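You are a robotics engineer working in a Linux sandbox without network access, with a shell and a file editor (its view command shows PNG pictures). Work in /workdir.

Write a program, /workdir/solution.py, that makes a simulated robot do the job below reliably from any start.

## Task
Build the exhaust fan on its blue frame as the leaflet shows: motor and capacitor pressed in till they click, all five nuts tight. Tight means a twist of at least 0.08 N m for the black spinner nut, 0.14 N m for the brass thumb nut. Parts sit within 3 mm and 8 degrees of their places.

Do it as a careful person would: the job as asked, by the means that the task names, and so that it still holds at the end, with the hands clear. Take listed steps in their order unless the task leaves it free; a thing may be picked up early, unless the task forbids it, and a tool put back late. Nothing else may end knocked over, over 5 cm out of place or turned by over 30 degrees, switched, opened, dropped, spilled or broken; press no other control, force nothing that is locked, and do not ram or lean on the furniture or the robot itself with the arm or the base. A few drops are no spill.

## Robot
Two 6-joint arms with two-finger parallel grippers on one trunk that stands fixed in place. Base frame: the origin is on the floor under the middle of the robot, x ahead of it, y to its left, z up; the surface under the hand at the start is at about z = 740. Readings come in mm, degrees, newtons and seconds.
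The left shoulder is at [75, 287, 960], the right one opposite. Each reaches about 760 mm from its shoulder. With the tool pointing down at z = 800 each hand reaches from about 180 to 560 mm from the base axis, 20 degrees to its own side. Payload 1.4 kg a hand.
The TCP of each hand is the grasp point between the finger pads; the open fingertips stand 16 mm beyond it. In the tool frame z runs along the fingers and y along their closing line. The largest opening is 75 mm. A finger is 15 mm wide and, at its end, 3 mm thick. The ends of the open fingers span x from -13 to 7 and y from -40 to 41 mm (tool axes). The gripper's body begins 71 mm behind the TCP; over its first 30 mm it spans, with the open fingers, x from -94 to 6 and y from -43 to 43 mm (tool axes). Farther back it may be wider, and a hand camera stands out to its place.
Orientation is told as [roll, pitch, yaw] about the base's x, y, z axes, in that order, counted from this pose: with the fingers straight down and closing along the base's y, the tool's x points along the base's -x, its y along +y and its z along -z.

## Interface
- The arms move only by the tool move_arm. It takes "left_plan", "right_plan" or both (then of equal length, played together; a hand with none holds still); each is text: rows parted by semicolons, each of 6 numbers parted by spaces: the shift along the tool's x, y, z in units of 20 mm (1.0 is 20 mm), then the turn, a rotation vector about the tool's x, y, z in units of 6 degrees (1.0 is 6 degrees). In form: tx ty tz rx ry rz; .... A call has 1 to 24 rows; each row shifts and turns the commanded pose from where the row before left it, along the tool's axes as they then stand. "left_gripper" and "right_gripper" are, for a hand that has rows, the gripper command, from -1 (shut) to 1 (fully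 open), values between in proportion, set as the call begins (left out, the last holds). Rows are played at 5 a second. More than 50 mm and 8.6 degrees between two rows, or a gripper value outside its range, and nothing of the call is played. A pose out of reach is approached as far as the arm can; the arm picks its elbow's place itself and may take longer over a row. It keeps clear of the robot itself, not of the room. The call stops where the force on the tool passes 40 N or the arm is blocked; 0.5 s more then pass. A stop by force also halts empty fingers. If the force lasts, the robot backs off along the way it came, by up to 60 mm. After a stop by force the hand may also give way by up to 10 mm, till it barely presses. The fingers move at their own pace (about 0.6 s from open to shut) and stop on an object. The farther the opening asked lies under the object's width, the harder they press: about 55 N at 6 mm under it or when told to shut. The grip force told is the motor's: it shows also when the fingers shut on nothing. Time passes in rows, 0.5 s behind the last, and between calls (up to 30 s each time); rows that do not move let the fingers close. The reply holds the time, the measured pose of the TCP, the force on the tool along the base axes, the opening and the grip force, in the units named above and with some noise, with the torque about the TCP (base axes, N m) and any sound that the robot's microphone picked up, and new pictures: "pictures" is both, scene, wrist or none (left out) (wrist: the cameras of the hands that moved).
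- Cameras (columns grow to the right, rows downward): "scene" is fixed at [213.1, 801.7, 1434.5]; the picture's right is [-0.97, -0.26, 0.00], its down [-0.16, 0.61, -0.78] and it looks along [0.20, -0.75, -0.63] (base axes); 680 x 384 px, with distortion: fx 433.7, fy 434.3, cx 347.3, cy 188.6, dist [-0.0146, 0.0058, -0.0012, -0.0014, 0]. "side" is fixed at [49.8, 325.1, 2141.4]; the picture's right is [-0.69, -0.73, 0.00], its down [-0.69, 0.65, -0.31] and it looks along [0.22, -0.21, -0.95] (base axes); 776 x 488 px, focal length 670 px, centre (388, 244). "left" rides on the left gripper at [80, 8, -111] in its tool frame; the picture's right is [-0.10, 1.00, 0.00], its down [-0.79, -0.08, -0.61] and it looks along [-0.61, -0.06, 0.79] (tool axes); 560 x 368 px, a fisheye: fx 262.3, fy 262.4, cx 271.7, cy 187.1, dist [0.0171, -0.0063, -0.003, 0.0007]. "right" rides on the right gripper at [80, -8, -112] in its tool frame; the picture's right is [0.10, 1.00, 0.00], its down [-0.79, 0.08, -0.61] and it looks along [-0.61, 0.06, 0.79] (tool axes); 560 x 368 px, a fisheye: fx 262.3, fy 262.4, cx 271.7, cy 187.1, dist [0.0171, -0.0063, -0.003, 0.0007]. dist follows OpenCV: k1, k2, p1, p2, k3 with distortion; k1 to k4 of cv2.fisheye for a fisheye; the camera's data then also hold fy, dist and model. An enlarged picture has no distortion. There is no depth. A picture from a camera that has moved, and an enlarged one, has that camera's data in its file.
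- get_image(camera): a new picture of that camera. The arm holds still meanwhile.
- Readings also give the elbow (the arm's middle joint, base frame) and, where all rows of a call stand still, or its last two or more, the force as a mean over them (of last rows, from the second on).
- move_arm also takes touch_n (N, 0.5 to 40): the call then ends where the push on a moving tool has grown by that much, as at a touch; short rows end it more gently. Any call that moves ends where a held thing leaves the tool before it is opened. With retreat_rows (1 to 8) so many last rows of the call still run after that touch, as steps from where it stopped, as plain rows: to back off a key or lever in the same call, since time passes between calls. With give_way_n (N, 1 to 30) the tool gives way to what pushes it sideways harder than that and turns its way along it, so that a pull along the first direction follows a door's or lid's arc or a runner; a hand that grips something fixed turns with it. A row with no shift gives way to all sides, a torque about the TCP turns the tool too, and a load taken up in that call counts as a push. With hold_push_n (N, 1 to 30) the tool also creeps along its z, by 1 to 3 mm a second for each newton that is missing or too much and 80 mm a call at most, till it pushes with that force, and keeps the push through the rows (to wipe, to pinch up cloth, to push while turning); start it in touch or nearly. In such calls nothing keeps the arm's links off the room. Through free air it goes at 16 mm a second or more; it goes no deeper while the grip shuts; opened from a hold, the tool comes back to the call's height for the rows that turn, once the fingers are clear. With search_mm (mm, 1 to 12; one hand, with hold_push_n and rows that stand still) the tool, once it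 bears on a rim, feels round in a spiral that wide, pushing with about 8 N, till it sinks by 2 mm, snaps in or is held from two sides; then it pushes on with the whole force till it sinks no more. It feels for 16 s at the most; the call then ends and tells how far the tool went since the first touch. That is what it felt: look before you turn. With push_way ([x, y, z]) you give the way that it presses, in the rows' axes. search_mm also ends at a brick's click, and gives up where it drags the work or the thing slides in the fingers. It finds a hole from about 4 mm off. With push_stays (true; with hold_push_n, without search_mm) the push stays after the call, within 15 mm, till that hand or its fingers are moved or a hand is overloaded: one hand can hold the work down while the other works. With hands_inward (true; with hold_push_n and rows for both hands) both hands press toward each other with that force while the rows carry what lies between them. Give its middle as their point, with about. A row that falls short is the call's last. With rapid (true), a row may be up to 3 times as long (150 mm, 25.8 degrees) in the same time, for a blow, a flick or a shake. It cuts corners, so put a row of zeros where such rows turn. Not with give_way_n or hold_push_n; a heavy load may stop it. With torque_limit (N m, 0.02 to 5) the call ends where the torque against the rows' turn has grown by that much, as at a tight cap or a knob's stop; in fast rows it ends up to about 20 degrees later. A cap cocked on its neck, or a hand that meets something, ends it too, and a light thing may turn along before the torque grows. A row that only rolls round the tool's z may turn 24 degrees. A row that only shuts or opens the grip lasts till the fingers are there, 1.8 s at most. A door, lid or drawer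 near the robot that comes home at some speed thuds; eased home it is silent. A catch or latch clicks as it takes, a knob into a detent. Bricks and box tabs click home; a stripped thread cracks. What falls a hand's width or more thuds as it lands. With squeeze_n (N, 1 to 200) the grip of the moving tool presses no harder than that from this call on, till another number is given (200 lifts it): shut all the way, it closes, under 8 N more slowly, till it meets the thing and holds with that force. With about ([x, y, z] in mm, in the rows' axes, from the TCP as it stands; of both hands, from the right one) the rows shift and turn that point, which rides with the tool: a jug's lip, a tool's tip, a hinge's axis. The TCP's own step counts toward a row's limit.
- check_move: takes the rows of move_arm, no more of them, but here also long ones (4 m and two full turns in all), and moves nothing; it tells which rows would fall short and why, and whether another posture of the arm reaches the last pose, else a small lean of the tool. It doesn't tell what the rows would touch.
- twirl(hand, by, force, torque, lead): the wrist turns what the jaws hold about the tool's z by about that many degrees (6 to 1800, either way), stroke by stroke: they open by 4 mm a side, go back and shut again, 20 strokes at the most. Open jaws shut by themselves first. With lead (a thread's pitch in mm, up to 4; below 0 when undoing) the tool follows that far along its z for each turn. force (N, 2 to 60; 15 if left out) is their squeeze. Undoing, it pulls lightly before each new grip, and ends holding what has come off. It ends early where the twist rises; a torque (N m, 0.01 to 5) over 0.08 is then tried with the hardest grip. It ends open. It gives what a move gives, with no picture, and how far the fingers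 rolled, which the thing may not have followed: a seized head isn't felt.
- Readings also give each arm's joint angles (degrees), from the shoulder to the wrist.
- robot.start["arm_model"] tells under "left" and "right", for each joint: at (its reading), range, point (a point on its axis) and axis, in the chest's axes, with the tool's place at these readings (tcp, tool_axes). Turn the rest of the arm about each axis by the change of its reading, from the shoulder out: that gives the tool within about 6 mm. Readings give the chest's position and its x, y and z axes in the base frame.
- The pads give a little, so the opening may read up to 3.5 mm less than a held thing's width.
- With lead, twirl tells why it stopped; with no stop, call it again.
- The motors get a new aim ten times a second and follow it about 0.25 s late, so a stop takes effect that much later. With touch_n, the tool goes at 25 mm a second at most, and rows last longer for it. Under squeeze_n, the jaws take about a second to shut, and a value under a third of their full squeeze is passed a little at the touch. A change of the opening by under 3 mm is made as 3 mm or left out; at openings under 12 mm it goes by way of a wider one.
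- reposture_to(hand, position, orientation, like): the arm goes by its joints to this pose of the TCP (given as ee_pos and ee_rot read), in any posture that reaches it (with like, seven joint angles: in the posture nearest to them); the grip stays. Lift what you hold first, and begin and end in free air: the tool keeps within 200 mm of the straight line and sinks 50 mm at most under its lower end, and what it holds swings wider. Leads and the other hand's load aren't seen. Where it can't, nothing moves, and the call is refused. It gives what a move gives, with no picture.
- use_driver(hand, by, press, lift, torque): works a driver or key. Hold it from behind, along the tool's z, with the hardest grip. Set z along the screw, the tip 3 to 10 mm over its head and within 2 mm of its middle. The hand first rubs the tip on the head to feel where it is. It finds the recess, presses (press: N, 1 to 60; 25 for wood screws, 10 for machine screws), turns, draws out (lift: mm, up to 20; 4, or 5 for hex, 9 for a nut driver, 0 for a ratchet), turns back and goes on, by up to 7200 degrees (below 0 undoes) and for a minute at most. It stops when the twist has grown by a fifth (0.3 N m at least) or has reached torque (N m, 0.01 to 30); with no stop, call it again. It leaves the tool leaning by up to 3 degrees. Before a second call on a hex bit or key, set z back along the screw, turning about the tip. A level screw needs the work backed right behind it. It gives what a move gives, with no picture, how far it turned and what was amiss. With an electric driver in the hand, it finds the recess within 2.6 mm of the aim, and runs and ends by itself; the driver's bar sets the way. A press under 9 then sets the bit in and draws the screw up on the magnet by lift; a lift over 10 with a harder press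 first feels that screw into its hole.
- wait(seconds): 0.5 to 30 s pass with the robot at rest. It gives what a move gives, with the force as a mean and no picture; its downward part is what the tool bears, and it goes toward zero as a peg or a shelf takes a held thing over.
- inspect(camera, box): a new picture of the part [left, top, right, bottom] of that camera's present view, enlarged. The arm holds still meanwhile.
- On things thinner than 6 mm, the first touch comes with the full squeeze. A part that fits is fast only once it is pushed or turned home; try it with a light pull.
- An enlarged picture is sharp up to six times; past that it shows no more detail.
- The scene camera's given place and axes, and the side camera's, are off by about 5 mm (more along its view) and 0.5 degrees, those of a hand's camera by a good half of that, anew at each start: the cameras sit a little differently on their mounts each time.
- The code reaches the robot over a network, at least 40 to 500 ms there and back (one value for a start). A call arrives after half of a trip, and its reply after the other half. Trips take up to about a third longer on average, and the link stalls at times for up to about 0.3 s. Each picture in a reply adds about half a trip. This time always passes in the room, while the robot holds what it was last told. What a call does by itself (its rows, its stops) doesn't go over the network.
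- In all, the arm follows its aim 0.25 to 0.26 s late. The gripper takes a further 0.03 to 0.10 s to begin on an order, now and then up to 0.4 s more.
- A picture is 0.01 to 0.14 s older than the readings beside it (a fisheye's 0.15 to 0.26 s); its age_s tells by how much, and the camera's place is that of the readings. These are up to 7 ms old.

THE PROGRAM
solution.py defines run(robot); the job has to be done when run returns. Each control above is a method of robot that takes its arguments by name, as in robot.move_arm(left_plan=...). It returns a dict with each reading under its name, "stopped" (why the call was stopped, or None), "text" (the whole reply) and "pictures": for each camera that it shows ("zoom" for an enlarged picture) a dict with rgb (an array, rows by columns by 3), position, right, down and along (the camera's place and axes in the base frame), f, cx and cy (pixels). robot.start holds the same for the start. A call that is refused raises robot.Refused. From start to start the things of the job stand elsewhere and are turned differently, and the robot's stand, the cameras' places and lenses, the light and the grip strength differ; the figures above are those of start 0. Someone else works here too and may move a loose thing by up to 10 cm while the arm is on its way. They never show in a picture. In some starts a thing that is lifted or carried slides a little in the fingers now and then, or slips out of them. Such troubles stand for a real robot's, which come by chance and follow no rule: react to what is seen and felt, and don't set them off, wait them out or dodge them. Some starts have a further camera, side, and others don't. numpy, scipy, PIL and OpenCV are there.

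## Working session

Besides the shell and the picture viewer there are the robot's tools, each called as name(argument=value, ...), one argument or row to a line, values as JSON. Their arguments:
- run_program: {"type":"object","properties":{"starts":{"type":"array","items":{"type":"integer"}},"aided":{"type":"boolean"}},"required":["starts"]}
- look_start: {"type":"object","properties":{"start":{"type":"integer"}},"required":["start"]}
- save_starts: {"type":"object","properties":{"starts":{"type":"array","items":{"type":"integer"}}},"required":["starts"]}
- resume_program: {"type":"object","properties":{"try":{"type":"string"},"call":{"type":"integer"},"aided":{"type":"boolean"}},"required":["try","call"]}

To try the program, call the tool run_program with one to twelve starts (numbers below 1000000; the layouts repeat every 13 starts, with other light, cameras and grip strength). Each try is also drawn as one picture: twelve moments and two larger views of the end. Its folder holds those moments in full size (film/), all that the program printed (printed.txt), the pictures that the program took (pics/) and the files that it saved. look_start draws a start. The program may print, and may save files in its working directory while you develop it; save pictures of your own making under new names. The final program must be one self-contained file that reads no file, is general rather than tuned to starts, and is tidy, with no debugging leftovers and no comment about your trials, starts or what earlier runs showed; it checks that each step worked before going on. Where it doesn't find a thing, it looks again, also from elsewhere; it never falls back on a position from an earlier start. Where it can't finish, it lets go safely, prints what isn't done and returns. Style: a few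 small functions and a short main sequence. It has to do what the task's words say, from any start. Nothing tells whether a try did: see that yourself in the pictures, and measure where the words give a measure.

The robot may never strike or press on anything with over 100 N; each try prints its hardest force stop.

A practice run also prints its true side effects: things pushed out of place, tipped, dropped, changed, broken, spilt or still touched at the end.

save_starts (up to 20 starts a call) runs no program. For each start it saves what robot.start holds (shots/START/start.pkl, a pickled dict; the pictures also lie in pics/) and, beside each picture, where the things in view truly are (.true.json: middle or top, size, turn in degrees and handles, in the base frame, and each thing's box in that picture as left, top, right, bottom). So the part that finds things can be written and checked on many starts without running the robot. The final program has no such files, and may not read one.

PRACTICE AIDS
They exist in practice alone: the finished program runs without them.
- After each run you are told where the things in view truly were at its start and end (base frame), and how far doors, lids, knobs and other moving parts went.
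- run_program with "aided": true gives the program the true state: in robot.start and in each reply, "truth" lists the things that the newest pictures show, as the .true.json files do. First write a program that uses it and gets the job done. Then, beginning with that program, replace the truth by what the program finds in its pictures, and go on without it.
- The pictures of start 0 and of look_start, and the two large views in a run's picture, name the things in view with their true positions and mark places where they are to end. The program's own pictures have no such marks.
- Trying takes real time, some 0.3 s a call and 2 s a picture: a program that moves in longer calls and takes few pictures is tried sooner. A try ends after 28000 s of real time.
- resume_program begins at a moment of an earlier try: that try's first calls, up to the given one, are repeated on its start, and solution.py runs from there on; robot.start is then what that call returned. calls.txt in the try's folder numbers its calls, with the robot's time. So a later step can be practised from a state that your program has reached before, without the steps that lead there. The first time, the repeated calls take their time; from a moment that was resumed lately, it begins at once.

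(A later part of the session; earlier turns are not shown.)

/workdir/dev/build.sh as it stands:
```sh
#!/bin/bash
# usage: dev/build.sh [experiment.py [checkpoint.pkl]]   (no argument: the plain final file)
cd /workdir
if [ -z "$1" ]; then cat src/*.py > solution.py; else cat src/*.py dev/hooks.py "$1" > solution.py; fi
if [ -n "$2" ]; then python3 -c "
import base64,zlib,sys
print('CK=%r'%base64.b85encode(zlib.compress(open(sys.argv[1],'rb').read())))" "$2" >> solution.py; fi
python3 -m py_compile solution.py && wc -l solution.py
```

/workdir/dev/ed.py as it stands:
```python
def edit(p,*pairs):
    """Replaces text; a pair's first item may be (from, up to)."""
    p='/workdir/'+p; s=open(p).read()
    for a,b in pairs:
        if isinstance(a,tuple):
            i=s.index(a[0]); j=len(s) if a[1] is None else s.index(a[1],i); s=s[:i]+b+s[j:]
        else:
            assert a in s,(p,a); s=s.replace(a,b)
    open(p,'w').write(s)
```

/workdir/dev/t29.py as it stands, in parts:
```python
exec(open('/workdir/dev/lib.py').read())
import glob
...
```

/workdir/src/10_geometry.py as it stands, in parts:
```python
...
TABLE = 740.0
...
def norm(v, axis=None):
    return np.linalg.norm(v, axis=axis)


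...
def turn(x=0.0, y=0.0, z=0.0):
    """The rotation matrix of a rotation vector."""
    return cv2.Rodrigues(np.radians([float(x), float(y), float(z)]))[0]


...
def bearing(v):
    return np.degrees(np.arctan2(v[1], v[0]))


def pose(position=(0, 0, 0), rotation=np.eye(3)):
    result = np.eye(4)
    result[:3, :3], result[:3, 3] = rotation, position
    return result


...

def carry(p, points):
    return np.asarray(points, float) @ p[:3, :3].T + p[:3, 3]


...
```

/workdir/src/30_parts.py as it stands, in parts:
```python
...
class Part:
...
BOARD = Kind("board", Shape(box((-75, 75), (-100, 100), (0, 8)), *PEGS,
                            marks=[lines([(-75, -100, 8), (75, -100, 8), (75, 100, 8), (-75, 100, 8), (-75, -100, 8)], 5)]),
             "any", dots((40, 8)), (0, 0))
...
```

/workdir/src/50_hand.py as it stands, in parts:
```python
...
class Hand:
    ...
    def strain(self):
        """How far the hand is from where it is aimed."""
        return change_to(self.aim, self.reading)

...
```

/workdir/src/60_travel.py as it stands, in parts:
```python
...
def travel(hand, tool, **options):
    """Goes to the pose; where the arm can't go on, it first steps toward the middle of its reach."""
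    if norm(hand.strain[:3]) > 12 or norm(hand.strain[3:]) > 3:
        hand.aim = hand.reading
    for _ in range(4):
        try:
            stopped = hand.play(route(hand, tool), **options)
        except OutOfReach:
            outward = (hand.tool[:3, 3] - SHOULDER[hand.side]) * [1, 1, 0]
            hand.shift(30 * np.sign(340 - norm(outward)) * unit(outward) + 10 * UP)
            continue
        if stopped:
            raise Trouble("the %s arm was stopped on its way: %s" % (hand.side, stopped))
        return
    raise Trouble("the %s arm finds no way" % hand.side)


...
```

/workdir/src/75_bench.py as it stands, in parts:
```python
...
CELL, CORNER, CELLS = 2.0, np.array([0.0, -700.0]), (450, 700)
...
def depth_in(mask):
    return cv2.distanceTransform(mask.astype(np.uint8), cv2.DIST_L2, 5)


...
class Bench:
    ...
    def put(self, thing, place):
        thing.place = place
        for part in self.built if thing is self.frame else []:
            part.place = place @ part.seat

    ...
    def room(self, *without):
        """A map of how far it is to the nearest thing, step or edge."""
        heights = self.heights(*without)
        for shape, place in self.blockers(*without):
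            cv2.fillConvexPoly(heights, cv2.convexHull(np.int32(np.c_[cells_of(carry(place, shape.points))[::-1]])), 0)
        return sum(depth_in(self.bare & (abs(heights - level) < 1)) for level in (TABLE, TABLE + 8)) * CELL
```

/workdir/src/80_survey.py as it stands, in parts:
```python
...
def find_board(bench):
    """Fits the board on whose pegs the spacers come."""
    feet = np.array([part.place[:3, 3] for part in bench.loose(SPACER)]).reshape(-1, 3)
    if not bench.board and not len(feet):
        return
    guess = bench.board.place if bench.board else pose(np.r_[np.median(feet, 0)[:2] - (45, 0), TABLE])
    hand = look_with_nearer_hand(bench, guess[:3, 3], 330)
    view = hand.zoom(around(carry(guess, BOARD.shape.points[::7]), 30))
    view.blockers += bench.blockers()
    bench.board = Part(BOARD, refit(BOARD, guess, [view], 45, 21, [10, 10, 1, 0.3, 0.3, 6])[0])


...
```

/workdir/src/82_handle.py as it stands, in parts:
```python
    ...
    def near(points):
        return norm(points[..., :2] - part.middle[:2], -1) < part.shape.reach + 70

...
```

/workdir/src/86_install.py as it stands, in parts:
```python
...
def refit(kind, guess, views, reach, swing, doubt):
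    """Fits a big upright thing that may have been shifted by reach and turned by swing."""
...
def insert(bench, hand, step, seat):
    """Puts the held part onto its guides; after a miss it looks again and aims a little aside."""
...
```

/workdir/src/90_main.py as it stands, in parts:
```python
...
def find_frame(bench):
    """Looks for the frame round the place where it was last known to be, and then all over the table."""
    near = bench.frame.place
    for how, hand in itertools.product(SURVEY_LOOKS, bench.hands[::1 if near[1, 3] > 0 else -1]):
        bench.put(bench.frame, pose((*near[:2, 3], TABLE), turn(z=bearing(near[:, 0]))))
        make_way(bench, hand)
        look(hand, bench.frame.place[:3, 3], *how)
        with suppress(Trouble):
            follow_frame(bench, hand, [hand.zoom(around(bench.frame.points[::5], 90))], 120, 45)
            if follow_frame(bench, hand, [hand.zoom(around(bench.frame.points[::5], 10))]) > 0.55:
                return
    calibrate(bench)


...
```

```bash
cd /workdir && cat src/40_vision.py src/45_recognise.py; cat dev/hooks.py exp/e11.py dev/sum.sh
```

```text
# ---------------------------------------------------------------- fitting shapes to pictures

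LIGHT_AND_HUES = np.array([[0.3, 0.55, 0.15], [1.2, -1.2, 0], [0.6, 0.6, -1.2]], np.float32)


def camera_pose(picture):
    u, _, v = np.linalg.svd(np.array([picture["right"], picture["down"], picture["along"]]).T)
    return pose(picture["position"], u @ v)


def sample(image, pixels):
    pixels = np.asarray(pixels, np.float32)
    grid = pixels.reshape(len(pixels), -1, 2)
    values = cv2.remap(image, grid[..., 0], grid[..., 1], cv2.INTER_LINEAR, borderMode=cv2.BORDER_REPLICATE)
    return values.reshape(pixels.shape[:-1] + image.shape[2:])


class View:
    """A picture, the pose of its camera and the (shape, pose) pairs that block the sight."""

    def __init__(self, picture, camera, blockers=()):
        self.rgb, self.camera, self.blockers = picture["rgb"], camera, list(blockers)
        self.focal = np.array([picture["f"], picture.get("fy", picture["f"])])
        self.centre = np.array([picture["cx"], picture["cy"]])
        self.fisheye = picture["dist"] if picture.get("model") == "fisheye" else None
        self.size = np.array(self.rgb.shape[1::-1])
        self.tones = cv2.GaussianBlur(self.rgb.astype(np.float32) @ LIGHT_AND_HUES.T, (0, 0), 1.0)

    @cached_property
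    def colours(self):
        return colour_masks(self.rgb)

    @property
    def eye(self):
        return self.camera[:3, 3]

    def bent(self, angle):
        return angle * (1 + sum(k * angle ** (2 * i + 2) for i, k in enumerate(self.fisheye)))

    def pixels(self, points):
        p = carry(inverse(self.camera), np.atleast_2d(points))
        if self.fisheye is None:
            return self.centre + self.focal * p[:, :2] / np.maximum(p[:, 2:], 1)
        radius = np.hypot(p[:, :1], p[:, 1:2]) + 1e-9
        return self.centre + self.focal * p[:, :2] / radius * self.bent(np.arctan2(radius, p[:, 2:]))

    def shows(self, points, border=4):
        pixels = self.pixels(points)
        return ((pixels > border) & (pixels < self.size - 1 - border)).all(1)

    def scale(self, point):
        """Pixels to the mm at a point."""
        return self.focal[0] / norm(point - self.eye)

    def blocked(self, points, margin=0.8):
        hidden = np.zeros(len(points), bool)
        for shape, place in self.blockers:
            back = inverse(place)
            hidden |= shape.hides(carry(back, points), carry(back, self.eye), margin)
        return hidden

    def edges_of(self, shape, place):
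        """The shape's edge samples that are in sight, in its own axes."""
        eye = carry(inverse(place), self.eye)
        edges = shape.edges(eye)
        edges = edges[self.shows(carry(place, edges[:, :3]))]
        edges = edges[~shape.hides(edges[:, :3], eye, -0.08)]
        return edges[~self.blocked(carry(place, edges[:, :3]))]

    def across(self, edges):
        """Where edge samples fall in the picture, and the directions across them."""
        pixels = self.pixels(edges[:, :3])
        along = self.pixels(edges[:, :3] + 0.1 * edges[:, 3:]) - pixels
        return pixels, along[:, ::-1] * [1, -1] / (norm(along, 1)[:, None] + 1e-9)

    def nearest_steps(self, pixels, normals, spread):
        """For each pixel: how far along its normal the likeliest step in tone lies, and how clear it is."""
        steps = np.arange(-int(2 * spread) - 3, int(2 * spread) + 4)
        tones = np.mean([sample(self.tones, (pixels + side * normals[:, ::-1] * [1, -1])[:, None]
                                + steps[:, None] * normals[:, None]) for side in (-1.5, 0, 1.5)], 0)
        slope = norm(tones[:, 2:] - tones[:, :-2], 2)
        before, here, after = slope[:, :-2], slope[:, 1:-1], slope[:, 2:]
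        contrast = here / (tones[:, 2:-2, 0] + 25) * (here >= before) * (here > after)
        best = (np.minimum(contrast, 0.25) * np.exp(-0.5 * (steps[2:-2] / spread) ** 2)).argmax(1)
        at = np.arange(len(best)), best
        fraction = 0.5 * (before[at] - after[at]) / (before[at] - 2 * here[at] + after[at] - 1e-6)
        return steps[2:-2][best] + np.clip(fraction, -0.5, 0.5), np.clip((contrast[at] - 0.03) / 0.1, 0, 1)


def edge_errors(view, edges, place, spread):
    """Misses in pixels, their weights, and how they change with the pose."""
    edges = carry_edges(place, edges)
    pixels, normals = view.across(edges)
    misses, weights = view.nearest_steps(pixels, normals, spread)
    slopes = np.array([((view.pixels(edges[:, :3] + 0.05 * axis) - pixels) * normals).sum(1) / 0.05
                       for axis in np.eye(3)]).T
    return misses, weights, np.c_[slopes, np.radians(np.cross(edges[:, :3] - place[:3, 3], slopes))]


def fit(shape, guess, views, doubt, spread=8.0, start=None, axes=np.eye(3)):
    """Draws the shape's edges onto those in the views. doubt: how far the guess may be off along and about the axes.
    Gives the pose and the share of the edges in sight that were met."""
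    place = guess if start is None else start
    ways = np.kron(np.eye(2), axes) / doubt
    stiffness = ways @ ways.T
    schedule = [max(2.0, spread * 0.7 ** k) for k in range(int(np.log(spread / 2) / 0.36) + 4)]
    for step, width in enumerate(schedule):
        if step % 3 == 0:
            seen = [(view, view.edges_of(shape, place)) for view in views]
            seen = [(view, edges) for view, edges in seen if len(edges) > 8]
            if not seen:
                return guess, 0.0
        misses, clear, slopes = map(np.concatenate, zip(*(edge_errors(*pair, place, width) for pair in seen)))
        change, back = np.zeros(6), change_to(guess, place)
        for soft in width / np.array([1, 2, 3, 3]):
            weights = clear / (1 + ((misses - slopes @ change) / soft) ** 2) ** 2 * 16 / len(misses) / soft ** 2
            change = np.linalg.solve(slopes.T @ (slopes * weights[:, None]) + stiffness,
                                     slopes.T @ (weights * misses) + stiffness @ back)
        place = moved(place, change)
    return place, float(np.mean(clear * (abs(misses - slopes @ change) < 1.2)))


def fit_well(shape, guess, view, doubt, spread, axes=np.eye(3)):
    """Like fit, but tries again from nearer, farther and beside, in case edges were taken for their neighbours."""
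    best = fit(shape, guess, [view], doubt, spread, axes=axes)
    ray = carry(best[0], shape.middle) - view.eye
    for change in [-0.035 * ray, 0.035 * ray, *(1.2 * view.camera[:3, :2].T), *(-1.2 * view.camera[:3, :2].T)]:
        if 0.15 < best[1] < 0.75:
            other = fit(shape, guess, [view], doubt, 7, moved(best[0], np.r_[change, 0, 0, 0]), axes)
            best = max(best, other, key=lambda result: result[1])
    return best


def slide(shape, guesses, view, reach, colour="thing", paint=None, ways=np.eye(3)[:2]):
    """Slides each guess along the two ways, by up to reach mm, to where it meets the most edges and its paint (or all
    its points) the most of the colour; best first."""
    scale = view.scale(carry(guesses[0], shape.middle))
    step = max(2.0, reach * scale / 14)
    tones = cv2.GaussianBlur(view.tones, (0, 0), step * 0.6)
    slopes = [cv2.Sobel(tones, -1, *order) * step / 8 / (tones[..., :1] + 25) for order in ((1, 0), (0, 1))]
    covered = cv2.GaussianBlur(np.float32(view.colours[colour]), (0, 0), step * 0.6)
    ticks = np.arange(-int(reach * scale / step), int(reach * scale / step) + 1) * step
    shifts = np.array([s for s in itertools.product(ticks, ticks) if np.hypot(*s) <= reach * scale])
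    results = []
    for guess in guesses:
        edges = view.edges_of(shape, guess)
        if len(edges) < 12:
            continue
        pixels, normals = view.across(carry_edges(guess, edges[::1 + len(edges) // 160]))
        dx, dy = (sample(slope, pixels + shifts[:, None]) for slope in slopes)
        across = norm(dx * normals[:, :1] + dy * normals[:, 1:], 2)
        along = norm(dx * normals[:, 1:] - dy * normals[:, :1], 2)
        scores = np.minimum(np.maximum(across - 1.5 * along, 0), 0.12).mean(1)
        body, weight = (shape.points[::1 + len(shape.points) // 120], 0.08) if paint is None else (paint, 0.2)
        scores += weight * sample(covered, view.pixels(carry(guess, body)) + shifts[:, None]).mean(1)
        middle = carry(guess, shape.middle)
        per_mm = (view.pixels(middle + ways) - view.pixels(middle)).T
        results.append((scores.max(), moved(guess, np.linalg.solve(per_mm, shifts[scores.argmax()]) @ ways)))
    return [place for _, place in sorted(results, key=lambda result: -result[0])]


def ground_points(view, pixels, height):
    """Where the rays through the pixels meet a level plane."""
    flat = (np.atleast_2d(pixels) - view.centre) / view.focal
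    if view.fisheye is None:
        rays = np.c_[flat, np.ones(len(flat))]
    else:
        radius = norm(flat, 1)[:, None] + 1e-9
        angles = np.linspace(0, 1.5, 200)
        angle = np.interp(radius, view.bent(angles), angles)
        rays = np.c_[flat / radius * np.sin(angle), np.cos(angle)]
    rays = rays @ view.camera[:3, :3].T
    return view.eye + rays * ((height - view.eye[2]) / np.minimum(rays[:, 2], -1e-3))[:, None]


def colour_masks(rgb):
    """Which pixels have each of the parts' colours."""
    rgb = cv2.GaussianBlur(rgb.astype(np.float32), (0, 0), 0.7) + 4
    red, blue = np.log(rgb[..., 0] / rgb[..., 1]), np.log(rgb[..., 2] / rgb[..., 1])
    light = rgb.mean(2)
    hue, depth = np.degrees(np.arctan2(-blue, red)), np.hypot(red, blue)
    wood = (hue > 32) & (hue < 72) & (depth > 0.25) & (depth < 0.68)
    light = light / (np.median(light[wood]) if wood.mean() > 0.05 else 95)
    plain = (red - blue < 0.3) & (abs(red) < 0.18) & (abs(blue) < 0.2)
    glint = (depth > 0.25) & (hue > 76) & (hue < 110) & (light > 1.3)  # of brass
    return {"blue": (blue > 0.17) & (red < -0.15), "red": (depth > 0.55) & (abs(hue) < 28),
            "orange": (depth > 0.65) & (hue > 32) & (hue < 58), "yellow": (depth > 0.7) & (hue > 62) & (hue < 105) | glint,
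            "white": plain & (light > 1.2), "grey": plain & (light > 0.45), "black": (red - blue < 0.4) & (light < 0.8),
            "wood": wood, "thing": ~wood, "any": light > 0}


def white_balance(rgb):
    """The gains that give the table in a picture its usual colour."""
    wood = np.median(rgb[colour_masks(rgb)["wood"]] + 4.0, 0)
    return np.clip(np.nan_to_num(np.exp([0.25, 0, -0.3]) * wood[1] / wood, nan=1), 0.9, 1.1)


def blobs(mask):
    """The pixels of each patch, the largest first."""
    count, labels, stats, _ = cv2.connectedComponentsWithStats(mask.astype(np.uint8))
    order = [k for k in 1 + np.argsort(-stats[1:, cv2.CC_STAT_AREA]) if stats[k, cv2.CC_STAT_AREA] >= 6]
    return [np.argwhere(labels == k)[:, ::-1].astype(float) for k in order[:60]]


# ---------------------------------------------------------------- recognising parts

KEY_POINTS = np.array(list(itertools.product((-5.9, -3, 3, 5.9), (-27, -32, -34.9), (5, 12, 19, 22.1))))


def in_sight(view, shape, place, points):
    """Which of a shape's own points the view shows."""
    outer = carry(place, points)
    return ~shape.hides(points, carry(inverse(place), view.eye), -0.08) & view.shows(outer) & ~view.blocked(outer)


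def has_colour(view, colour, points):
    columns, rows = view.pixels(points).round().astype(int).T
    return view.colours[colour][rows, columns] if len(points) else np.zeros(0, bool)


def colour_share(view, kind, place):
    points = carry(place, kind.paint[in_sight(view, kind.shape, place, kind.paint)])
    return np.mean(np.r_[has_colour(view, kind.colour, points), 0.7])


def key_turned_right(view, place):
    """The motor spun about its shaft so that its key, screws and label lie on those in the view."""
    marks, blur = np.vstack(MOTOR.shape.marks), max(2, 0.6 * view.scale(place[:3, 3]))

    def score(guess):
        edges = carry_edges(guess, marks[in_sight(view, MOTOR.shape, guess, marks[:, :3])])
        misses, clear = view.nearest_steps(*view.across(edges), blur) if len(edges) else (0, 0)
        orange = has_colour(view, "orange", carry(guess, KEY_POINTS[in_sight(view, MOTOR.shape, guess, KEY_POINTS)]))
        sunk = max(0, place[2, 3] - 27 - carry(guess, KEY_POINTS)[:, 2].min())
        return np.sum(clear * np.exp(-0.5 * (misses / blur) ** 2) - 0.35) + 2 * np.sum(orange - 0.5) - 3 * sunk
    return max((place @ spun(spin) for spin in range(0, 360, 3)), key=score)


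def label_evidence(view, place):
    """Above zero if the capacitor's label is at the end where the pose has it: far above for its print, less for its rims."""
    heights, eye = np.arange(3, 37.01, 0.25), carry(inverse(place), view.eye)
    angles = np.radians(bearing(eye) + np.arange(-64, 65, 4))
    points = carry(place, [(10.1 * np.cos(a), 10.1 * np.sin(a), z) for z in heights for a in angles])
    light = sample(view.tones, view.pixels(points).reshape(len(heights), -1, 2))[..., 0]
    light = np.ma.masked_array(light, view.blocked(points, 1.5) | ~view.shows(points))
    if abs(unit(eye - 20 * UP)[2]) > 0.9 or light.count() < light.size / 2:
        return 0
    light /= np.ma.median(light, 0)
    printed = (light < 0.6).filled(False).sum(1) * (abs(abs(heights - 20) - 6) < 5.5)
    if printed.sum() >= 20:
        return 8 * printed @ np.sign(heights - 20) / (printed.sum() + 40)
    bend = abs(np.ma.median(2 * light[3:-3] - light[:-6] - light[6:], 1)).filled(0)
    here, there = (sum(bend[abs(z[3:-3] - rim) < 0.8].max() for rim in (17.85, 33.85)) for z in (heights, 40 - heights))
    return 2 * (here - there) / (here + there + 0.01)


def read_label(part, view):
    """Turns a capacitor's pose over if all that has been seen of its label speaks for the other end."""
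    if part.kind is CAPACITOR:
        part.label += label_evidence(view, part.place)
        if part.label < 0:
            part.label, part.place = -part.label, part.place @ pose(40 * UP, turn(x=180))
    return part


def resting_poses(kind, view, pixel, floor):
    """The ways in which a part could rest on a floor so that its colour shows at the pixel."""
    for tilt in kind.tilts:
        level = tilt in (0, 180)
        step = 12 if kind.shape.reach < 30 else 6
        for yaw in range(0, 360, step) if not level else range(0, 90, step) if kind.symmetry == 90 else [0]:
            place = pose(rotation=turn(z=yaw) @ turn(y=tilt))
            heights = carry(place, kind.shape.points)[:, 2]
            anchor = carry(place, 76 * UP if kind is SPACER and level else kind.paint.mean(0))
            place[:3, 3] = ground_points(view, pixel, floor + anchor[2] - heights.min())[0] - anchor
            yield place


def fit_resting(shape, guess, view, spread, thorough=False):
    tilt = angle_between(guess[:3, 2], UP)
    rolling, tipping = (0.7, 0.7) if tilt < 3 or tilt > 177 else (8, 1.5) if abs(tilt - 90) < 5 else (8, 8)
    doubt, axes = [10, 10, 2.5, rolling, tipping, 8], turn(z=bearing(guess[:3, 2]))
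    return fit_well(shape, guess, view, doubt, spread, axes) if thorough else fit(shape, guess, [view], doubt, spread, axes=axes)


def examine(kind, view, guesses, reach):
    """The pose near one of the guesses that fits the view best, and a mark from 0 to 1."""
    shape, best = MOTOR_BODY if kind is MOTOR else kind.shape, (None, 0.0)
    for tilt in {round(angle_between(guess[:3, 2], UP)) for guess in guesses}:
        alike = [guess for guess in guesses if round(angle_between(guess[:3, 2], UP)) == tilt]
        starts = slide(shape, alike, view, reach)[:4] + alike * (len(alike) == 1)
        rough = [fit_resting(shape, start, view, max(12, 3 * view.scale(start[:3, 3]))) for start in starts]
        for place, _ in sorted(rough, key=lambda result: -result[1])[:2]:
            place, share = fit_resting(shape, place, view, 5, True)
            if kind is MOTOR:
                place, share = fit_resting(kind.shape, key_turned_right(view, place), view, 6, True)
                share *= 1 if view.shows(carry(place, [90 * UP]))[0] else 0.7
            mark = share * min(1, 0.6 + colour_share(view, kind, place) * 0.8) * (0.9 if tilt > 170 else 1)
            if mark > best[1]:
                best = place, mark
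    return best


# ================================================================ DEV HOOKS (not in the final file)
import pickle, time, traceback, os
np.set_printoptions(precision=2, suppress=True, linewidth=220)
DEV = dict(log=[], n=0, out=None, clock=0, truth=None, t0=time.time(), pics=0, calls=0)
def say(*a):
    if DEV['out'] is None: DEV['out'] = open('dev.txt', 'w')
    DEV['out'].write('%6.1f #%d ' % (DEV['clock'], DEV['calls']) + ' '.join(str(np.round(x, 2)) if isinstance(x, (np.ndarray, float)) else str(x) for x in a) + '\n'); DEV['out'].flush()
def overlay(view, items, gamma=0.7):
    im = (255*(view.rgb[..., ::-1]/255.)**gamma).astype(np.uint8).copy()
    for k, (shape, place) in enumerate(items):
        e = view.edges_of(shape, place)
        if len(e):
            for u in view.pixels(carry(place, e[:, :3])):
                cv2.circle(im, tuple((u*16).astype(int)), 12, [(0,255,0),(255,0,255),(0,255,255),(255,255,0)][k%4], -1, cv2.LINE_AA, 4)
    return im
def snap(view, items=(), tag=''):
    cv2.imwrite('o%04d_%s.jpg' % (DEV['calls'], tag), overlay(view, items), [1, 88])
class Spy:
    def __init__(self, robot): self._r = robot; self.start = robot.start; self.Refused = robot.Refused; DEV['truth'] = robot.start.get('truth')
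    def __getattr__(self, name):
        def f(**k):
            r = getattr(self._r, name)(**k); DEV['calls'] += 1
            DEV['clock'] = r.get('clock', DEV['clock']); DEV['pics'] += len(r.get('pictures') or {})
            if r.get('truth'): DEV['truth'] = r['truth']
            DEV['log'].append((name, k, {a: b for a, b in r.items() if a != 'pictures'}, {a: {x: y for x, y in b.items() if x != 'rgb'} for a, b in (r.get('pictures') or {}).items()}))
            if r.get('stopped'): say('STOPPED', name, r['stopped'])
            return r
        return f
def truth(word):
    return [t for t in DEV['truth'] if word in t['name']]
def extra(r):
    """The reply's text without the readings."""
    return ' | '.join(l for l in r['text'].split('\n') if not l.startswith(('left_', 'right_', 'chest', 'clock')))
def guarded(main):
    def run(robot):
        try: main(Spy(robot))
        except Exception: say(traceback.format_exc()); print(traceback.format_exc()[-120:])
        say('END pics', DEV['pics'], 'real', round(time.time()-DEV['t0']), 'cpu', round(time.process_time()))
        pickle.dump(DEV['log'], open('log.pkl', 'wb'))
    return run
KIND_WORDS = {'rotor': ROTOR, 'guard': GUARD, 'duct': DUCT, 'motor': MOTOR, 'spacer': SPACER, 'capacitor': CAPACITOR, 'spinner': SPINNER, 'thumb': NUT, 'collar': COLLAR}
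ALL_KINDS = {k.name: k for k in LOOSE_KINDS + [FRAME, BOARD]}
def pp(p):
    return '[%.1f %.1f %.1f|t%.1f b%.0f y%.1f]' % (*p[:3, 3], angle_between(p[:3, 2], UP), bearing(p[:3, 2]), bearing(p[:3, 0]))
def checkpoint(bench, tag):
    def part(p): return None if p is None else (p.kind.name, dict({k: v for k, v in vars(p).items() if k != 'kind'}, step=None if p.step is None else STEPS.index(p.step)))
    hands = [dict({k: v for k, v in vars(h).items() if k not in ('robot', 'reply', 'load', 'lens', 'plan')}, lens=dict(h.lens, rgb=h.lens['rgb'].shape)) for h in bench.hands]
    state = dict(hands=hands, frame=part(bench.frame), board=part(bench.board), parts=[part(p) for p in bench.parts], votes=bench.votes.clip(-100, 100).astype(np.int8), site=bench.site, calls=DEV['calls'], job=DEV.get('job', 0),
                 stations=[[(h.side, a, s) for h, a, s in st] for st in bench.stations],
                 reply={k: v for k, v in max((h.reply for h in bench.hands), key=lambda r: r['clock']).items() if k not in ('pictures', 'truth')})
    pickle.dump(state, open('ck_%d_%s.pkl' % (DEV['calls'], tag), 'wb')); say('CHECKPOINT', tag)
def restore(robot, state):
    def part(p): return None if p is None else Part(ALL_KINDS[p[0]], **dict(p[1], step=None if p[1].get('step') is None else STEPS[p[1]['step']]))
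    hands = []
    for d in state['hands']:
        h = Hand.__new__(Hand); vars(h).update(d); h.robot = robot; h.reply = state['reply']; h.load = h.plan = None; h.at_rest = False; h.clicked = False; h.gains = d.get('gains', np.ones(3)); h.lens = dict(h.lens, rgb=np.zeros(h.lens['rgb'], np.uint8)); hands.append(h)
    bench = Bench.__new__(Bench); Bench.__init__(bench, hands); bench.frame = part(state['frame']); bench.board = part(state['board']); bench.parts = [part(p) for p in state['parts']]
    bench.stations = [[(hands[int(s == 'right')], a, v) for s, a, v in st] for st in state.get('stations', [])]
    bench.site = state.get('site'); bench.votes = (state['votes'] if 'votes' in state else np.unpackbits(state['bare'])[:CELLS[0]*CELLS[1]].reshape(CELLS)).astype(int); DEV['calls'] = state['calls']; DEV['job'] = state.get('job', 0)
    return bench
def embedded():
    import base64, zlib
    return pickle.loads(zlib.decompress(base64.b85decode(CK))) if 'CK' in globals() else None
def traced(name, show):
    inner = globals()[name]
    def f(*a, **k):
        r = inner(*a, **k); show(r, *a, **k); return r
    globals()[name] = f
def show_plan(p, *a, **k):
    t = p.part.place @ p.grip; u = p.goal @ p.grip
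    say('PLAN', p.part.kind.name, p.hand.side, 'final' if p.final else 'via', pp(p.part.place), '->', pp(p.goal), 'w', p.width, 'lean %.0f -> %.0f' % (angle_between(t[:3, 2], -UP), angle_between(u[:3, 2], -UP)), 'j', p.hand.joints(t).round(), p.hand.joints(u).round())
traced('plan_move', show_plan)
def keep_view(view, tag, **more):
    names = {id(k.shape): n for n, k in ALL_KINDS.items()}; names.update({id(PALM): 'palm', id(FINGERS[1]): 'f1', id(FINGERS[-1]): 'f-1'})
    pickle.dump(dict(png=cv2.imencode('.png', view.rgb)[1], f=view.focal, c=view.centre, fisheye=view.fisheye, camera=view.camera, blockers=[(names.get(id(s)), p) for s, p in view.blockers], **more), open('v%04d_%s.pkl' % (DEV['calls'], tag), 'wb'))
def show_examine(r, kind, view, guesses, *a):
    say('  examine', kind.name, 'mark %.2f' % r[1], None if r[0] is None else pp(r[0]), '' if r[0] is None or len(guesses) > 1 else 'moved %s' % change_to(r[0], guesses[0]).round(1))
    if r[1] < DEV.get('keep', 0.62): keep_view(view, 'ex', kind=kind.name, guesses=guesses, args=a, result=r)
    if DEV.get('snaps', 1): snap(view, [(kind.shape, guesses[0] if r[0] is None else r[0])], kind.name.split()[0])
traced('examine', show_examine)
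def show_load(r, hand, view):
    if r < DEV.get('keep', 0.62): keep_view(view, 'load', kind=hand.load.kind.name, tool=hand.tool, held=hand.load.held, opening=hand.opening, mount=hand.mount)
    if DEV.get('snaps', 1): v = copy(view); v.blockers = hand_shapes(hand.tool, hand.opening); snap(v, [(hand.load.shape, hand.tool @ hand.load.held)], 'load')
traced('sight_load', show_load)
traced('sight_load', lambda r, hand, view: say('  load share %.2f' % r, 'held', hand.load.held[:3, 3], turn_of(hand.load.held @ np.diag([-1, 1, -1, 1])), 'width', hand.opening))
traced('pick', lambda r, bench, plan: r and say('  picked', plan.part.kind.name, 'width', plan.hand.opening, 'force', plan.hand.force, 'held', plan.part.held[:3, 3], 'nominal', inverse(plan.grip)[:3, 3]))

_sink = Hand.sink_to
def sink_traced(self, tool, *a, **k):
    n = DEV['calls']; _sink(self, tool, *a, **k); say('  sink', DEV['calls'] - n, 'left', change_to(tool, self.tool))
Hand.sink_to = sink_traced

def rel(bench, hand, seat):
    p = inverse(bench.frame.place @ seat) @ hand.tool @ hand.load.held
    return 'rel %s %s F %s strain %s w %.1f' % (p[:3, 3].round(1), turn_of(p).round(1), hand.force, hand.strain[:3].round(1), hand.opening)
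def brief(*words):
    return [(t['centre'], t['yaw'], t['tilt']) for w in words for t in (truth(w) if DEV['truth'] else []) if w == 'frame' or t['centre'][2] > 765]
_lower = lower
def lower(bench, hand, step, seat):
    say('  RAN IN', step.kind.name, 'entry', step.entry, rel(bench, hand, seat)); r = _lower(bench, hand, step, seat); say('  LOWER', 'in' if r else 'MISS', rel(bench, hand, seat), 'clicked' * hand.load.clicked); return r
_follow = follow_frame
def follow_frame(bench, hand, views, *a):
    old = bench.frame.place
    try: r = _follow(bench, hand, views, *a)
    except Trouble:
        keep_view(views[0], 'frame', frame=old); snap(views[0], [(FRAME.shape, old)], 'lost'); raise
    say('  frame share %.2f' % r, 'moved', change_to(bench.frame.place, old).round(1), pp(bench.frame.place), brief('frame'))
    if r < 0.55: keep_view(views[0], 'frame', frame=old)
    if DEV.get('snaps', 1):
        for k, v in enumerate(views): snap(v, [((FRAME_WITH_SPINNER if bench.built_in(SPINNER) else FRAME).shape, bench.frame.place)], 'frame%d' % k)
    return r
traced('press_home', lambda r, bench, hand, seat: say('  PRESSED', hand.load.clicked, rel(bench, hand, seat)))
traced('credence', lambda r, view, part: say('    credence %.2f' % r))
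def show_sweep(r, hand, middle, start, end, speed, **o):
    if end > start: p = inverse(middle) @ hand.tool @ hand.load.held; say('    sweep %.0f->%.0f v%.0f' % (start, rolled(hand, middle), speed), p[:3, 3].round(1), 'Tz', hand.twist, 'w', hand.opening, 'STOP' * bool(r), hand.reply.get('heard') or '')
traced('sweep', show_sweep)
traced('rehearse', lambda r, hand, tool, trails: say('  rehearse off', change_to(hand.tool, tool).round(1), 'trail', trails[-1]))

def _trouble(self, msg): Exception.__init__(self, msg); say('TROUBLE', msg, [f.name for f in traceback.extract_stack()[-9:-1] if f.name not in ('f', 'logged')]); DEV['troubles'] = DEV.get('troubles', []) + ['#%d %s' % (DEV['calls'], msg[:50])]
Trouble.__init__ = _trouble
traced('solve_errors', lambda r, hands, stations: say('  cal', len(stations[-1]), stations[-1][-1][0].side, pp(r[0]), 'miss %.1f' % r[1]))
traced('choose_site', lambda r, bench: say('SITE', pp(r)))
traced('set_down', lambda r, bench, plan: say('  SET DOWN', plan.part.kind.name, pp(plan.part.place), 'off', change_to(plan.part.place, plan.goal).round(1)))
traced('take_stock', lambda r, bench: say('TOOK STOCK', pp(bench.frame.place) if bench.stations else '', 'lacking', [k.name for k in lacking(bench)]))
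traced('shows_on_guides', lambda r, bench, hand, part: say('  SEAT' if r else '  SEAT-MISS', part.kind.name, r))
traced('put_aside', lambda r, bench, part, *a: say('  PUT ASIDE', part.kind.name))
def telling(job):
    def f(bench):
        try: return job(bench)
        except Trouble: raise
        except Exception as e:
            say('TROUBLE-ERROR', traceback.format_exc()); DEV['troubles'] = DEV.get('troubles', []) + ['#%d %r' % (DEV['calls'], e)]; raise
    return f
take_stock = telling(take_stock)
_persevere = persevere
def persevere(bench, job):
    k = DEV.get('job', 0); name = ALL_JOBS[k][0]; say('JOB', k, name)
    r = _persevere(bench, telling(job)); DEV['job'] = k + 1
    if job is survey: say('PARTS', 'lacking', [k.name for k in lacking(bench)], *['\n      %s %s' % (p.kind.name, pp(p.place)) for p in bench.things])
    if job is calibrate: say('ERRORS', *[h.errors for h in bench.hands])
    say('DONE' if r is None else 'FAILED', name, brief(name.split()[0], 'frame'))
    if r is None: checkpoint(bench, 'j%d' % (k + 1))
    if k + 1 >= DEV.get('last', 99) or len(DEV.get('troubles', [])) > DEV.get('patience', 99): return r or 'dev stop'
    return r
ALL_JOBS = list(JOBS)
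_run = run
def whole(robot):
    global Bench, Hand
    ck = embedded()
    if ck:
        bench = restore(robot, ck); JOBS[:ck['job']] = []; Bench = lambda hands: bench; Hand = lambda *a: None
    _run(robot); print(DEV.get('troubles', []))
DEV['patience']=7
run=guarded(whole)
#!/bin/bash
# usage: dev/sum.sh RUN  - the short story of a try
grep -E "PLAN|TROUBLE|FAILED|SITE|TOOK|MISS|END|Error|left the tool" /workdir/runs/$1/dev.txt | sed -E 's/ j \[.*//; s/ \[.(whole|run|persevere).*//; s/\|t[0-9.]+ b-?[0-9]+ y[-0-9.]+//g; s/ w [0-9.]+//; s/ F \[.*//; s/\.[0-9]([] ])/\1/g' | cut -c1-${2:-130}
```

```bash
cd /workdir && python3 - <<'E'
import sys
sys.path.insert(0,'/workdir/dev')
from ed import edit
edit('src/60_travel.py',("""    if norm(hand.strain[:3]) > 12 or norm(hand.strain[3:]) > 3:
""","""    if norm(hand.strain[:3]) > 28 or norm(hand.strain[3:]) > 8:
"""))
edit('src/10_geometry.py',("""def carry(p, points):""","""def on_table(p):
    \"\"\"The pose laid flat on the table.\"\"\"
    return pose((*p[:2, 3], TABLE), turn(z=bearing(p[:, 0])))


def carry(p, points):"""))
edit('src/80_survey.py',("bench.board = Part(BOARD, refit(BOARD, guess, [view], 45, 21, [10, 10, 1, 0.3, 0.3, 6])[0])","bench.board = Part(BOARD, on_table(refit(BOARD, guess, [view], 45, 21, [10, 10, 1, 0.3, 0.3, 6])[0]))"))
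edit('src/90_main.py',("bench.put(bench.frame, pose((*near[:2, 3], TABLE), turn(z=bearing(near[:, 0]))))","bench.put(bench.frame, on_table(near))"))
edit('src/75_bench.py',("return sum(depth_in(self.bare & (abs(heights - level) < 1)) for level in (TABLE, TABLE + 8)) * CELL","return depth_in(self.bare & (heights == TABLE)) * CELL"))
E
grep -n "floor(" src/*.py; python3 -m pyflakes --version 2>/dev/null; awk 'length>125{print FILENAME": "FNR": "length}' src/*.py
```

```text
src/75_bench.py:73:    def floor(self, point):
src/75_bench.py:79:        return raised(thing.place, self.floor(thing.middle) - thing.points[:, 2].min())
src/78_plan.py:135:            spots.append(np.r_[spot[:2], bench.floor(spot)])
src/80_survey.py:91:        floor = bench.floor(point) if bench.board or kind is not SPACER else TABLE + 8
src/80_survey.py:153:        part.place = moved(part.place, ray / ray[2] * (bench.floor(part.middle) - part.points[:, 2].min()))
src/30_parts.py: 148: 128
src/30_parts.py: 152: 127
src/30_parts.py: 158: 130
src/45_recognise.py: 38: 126
src/45_recognise.py: 81: 129
src/70_calibrate.py: 18: 127
src/78_plan.py: 121: 136
src/78_plan.py: 171: 128
src/80_survey.py: 5: 126
src/80_survey.py: 46: 131
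src/82_handle.py: 181: 128
src/90_main.py: 23: 128
```

```bash
cd /workdir && df -h . | tail -1; du -sh runs; ls runs | tail -12; dev/build.sh exp/e11.py
```

```text
/dev/vda        252G  6.8G   75G   9% /
4.9G	runs
043_start1
043_start11
043_start3
043_start4
044_start3
044_start4
044_start6
044_start8
045_start10
045_start12
045_start17
045_start24
2319 solution.py
```

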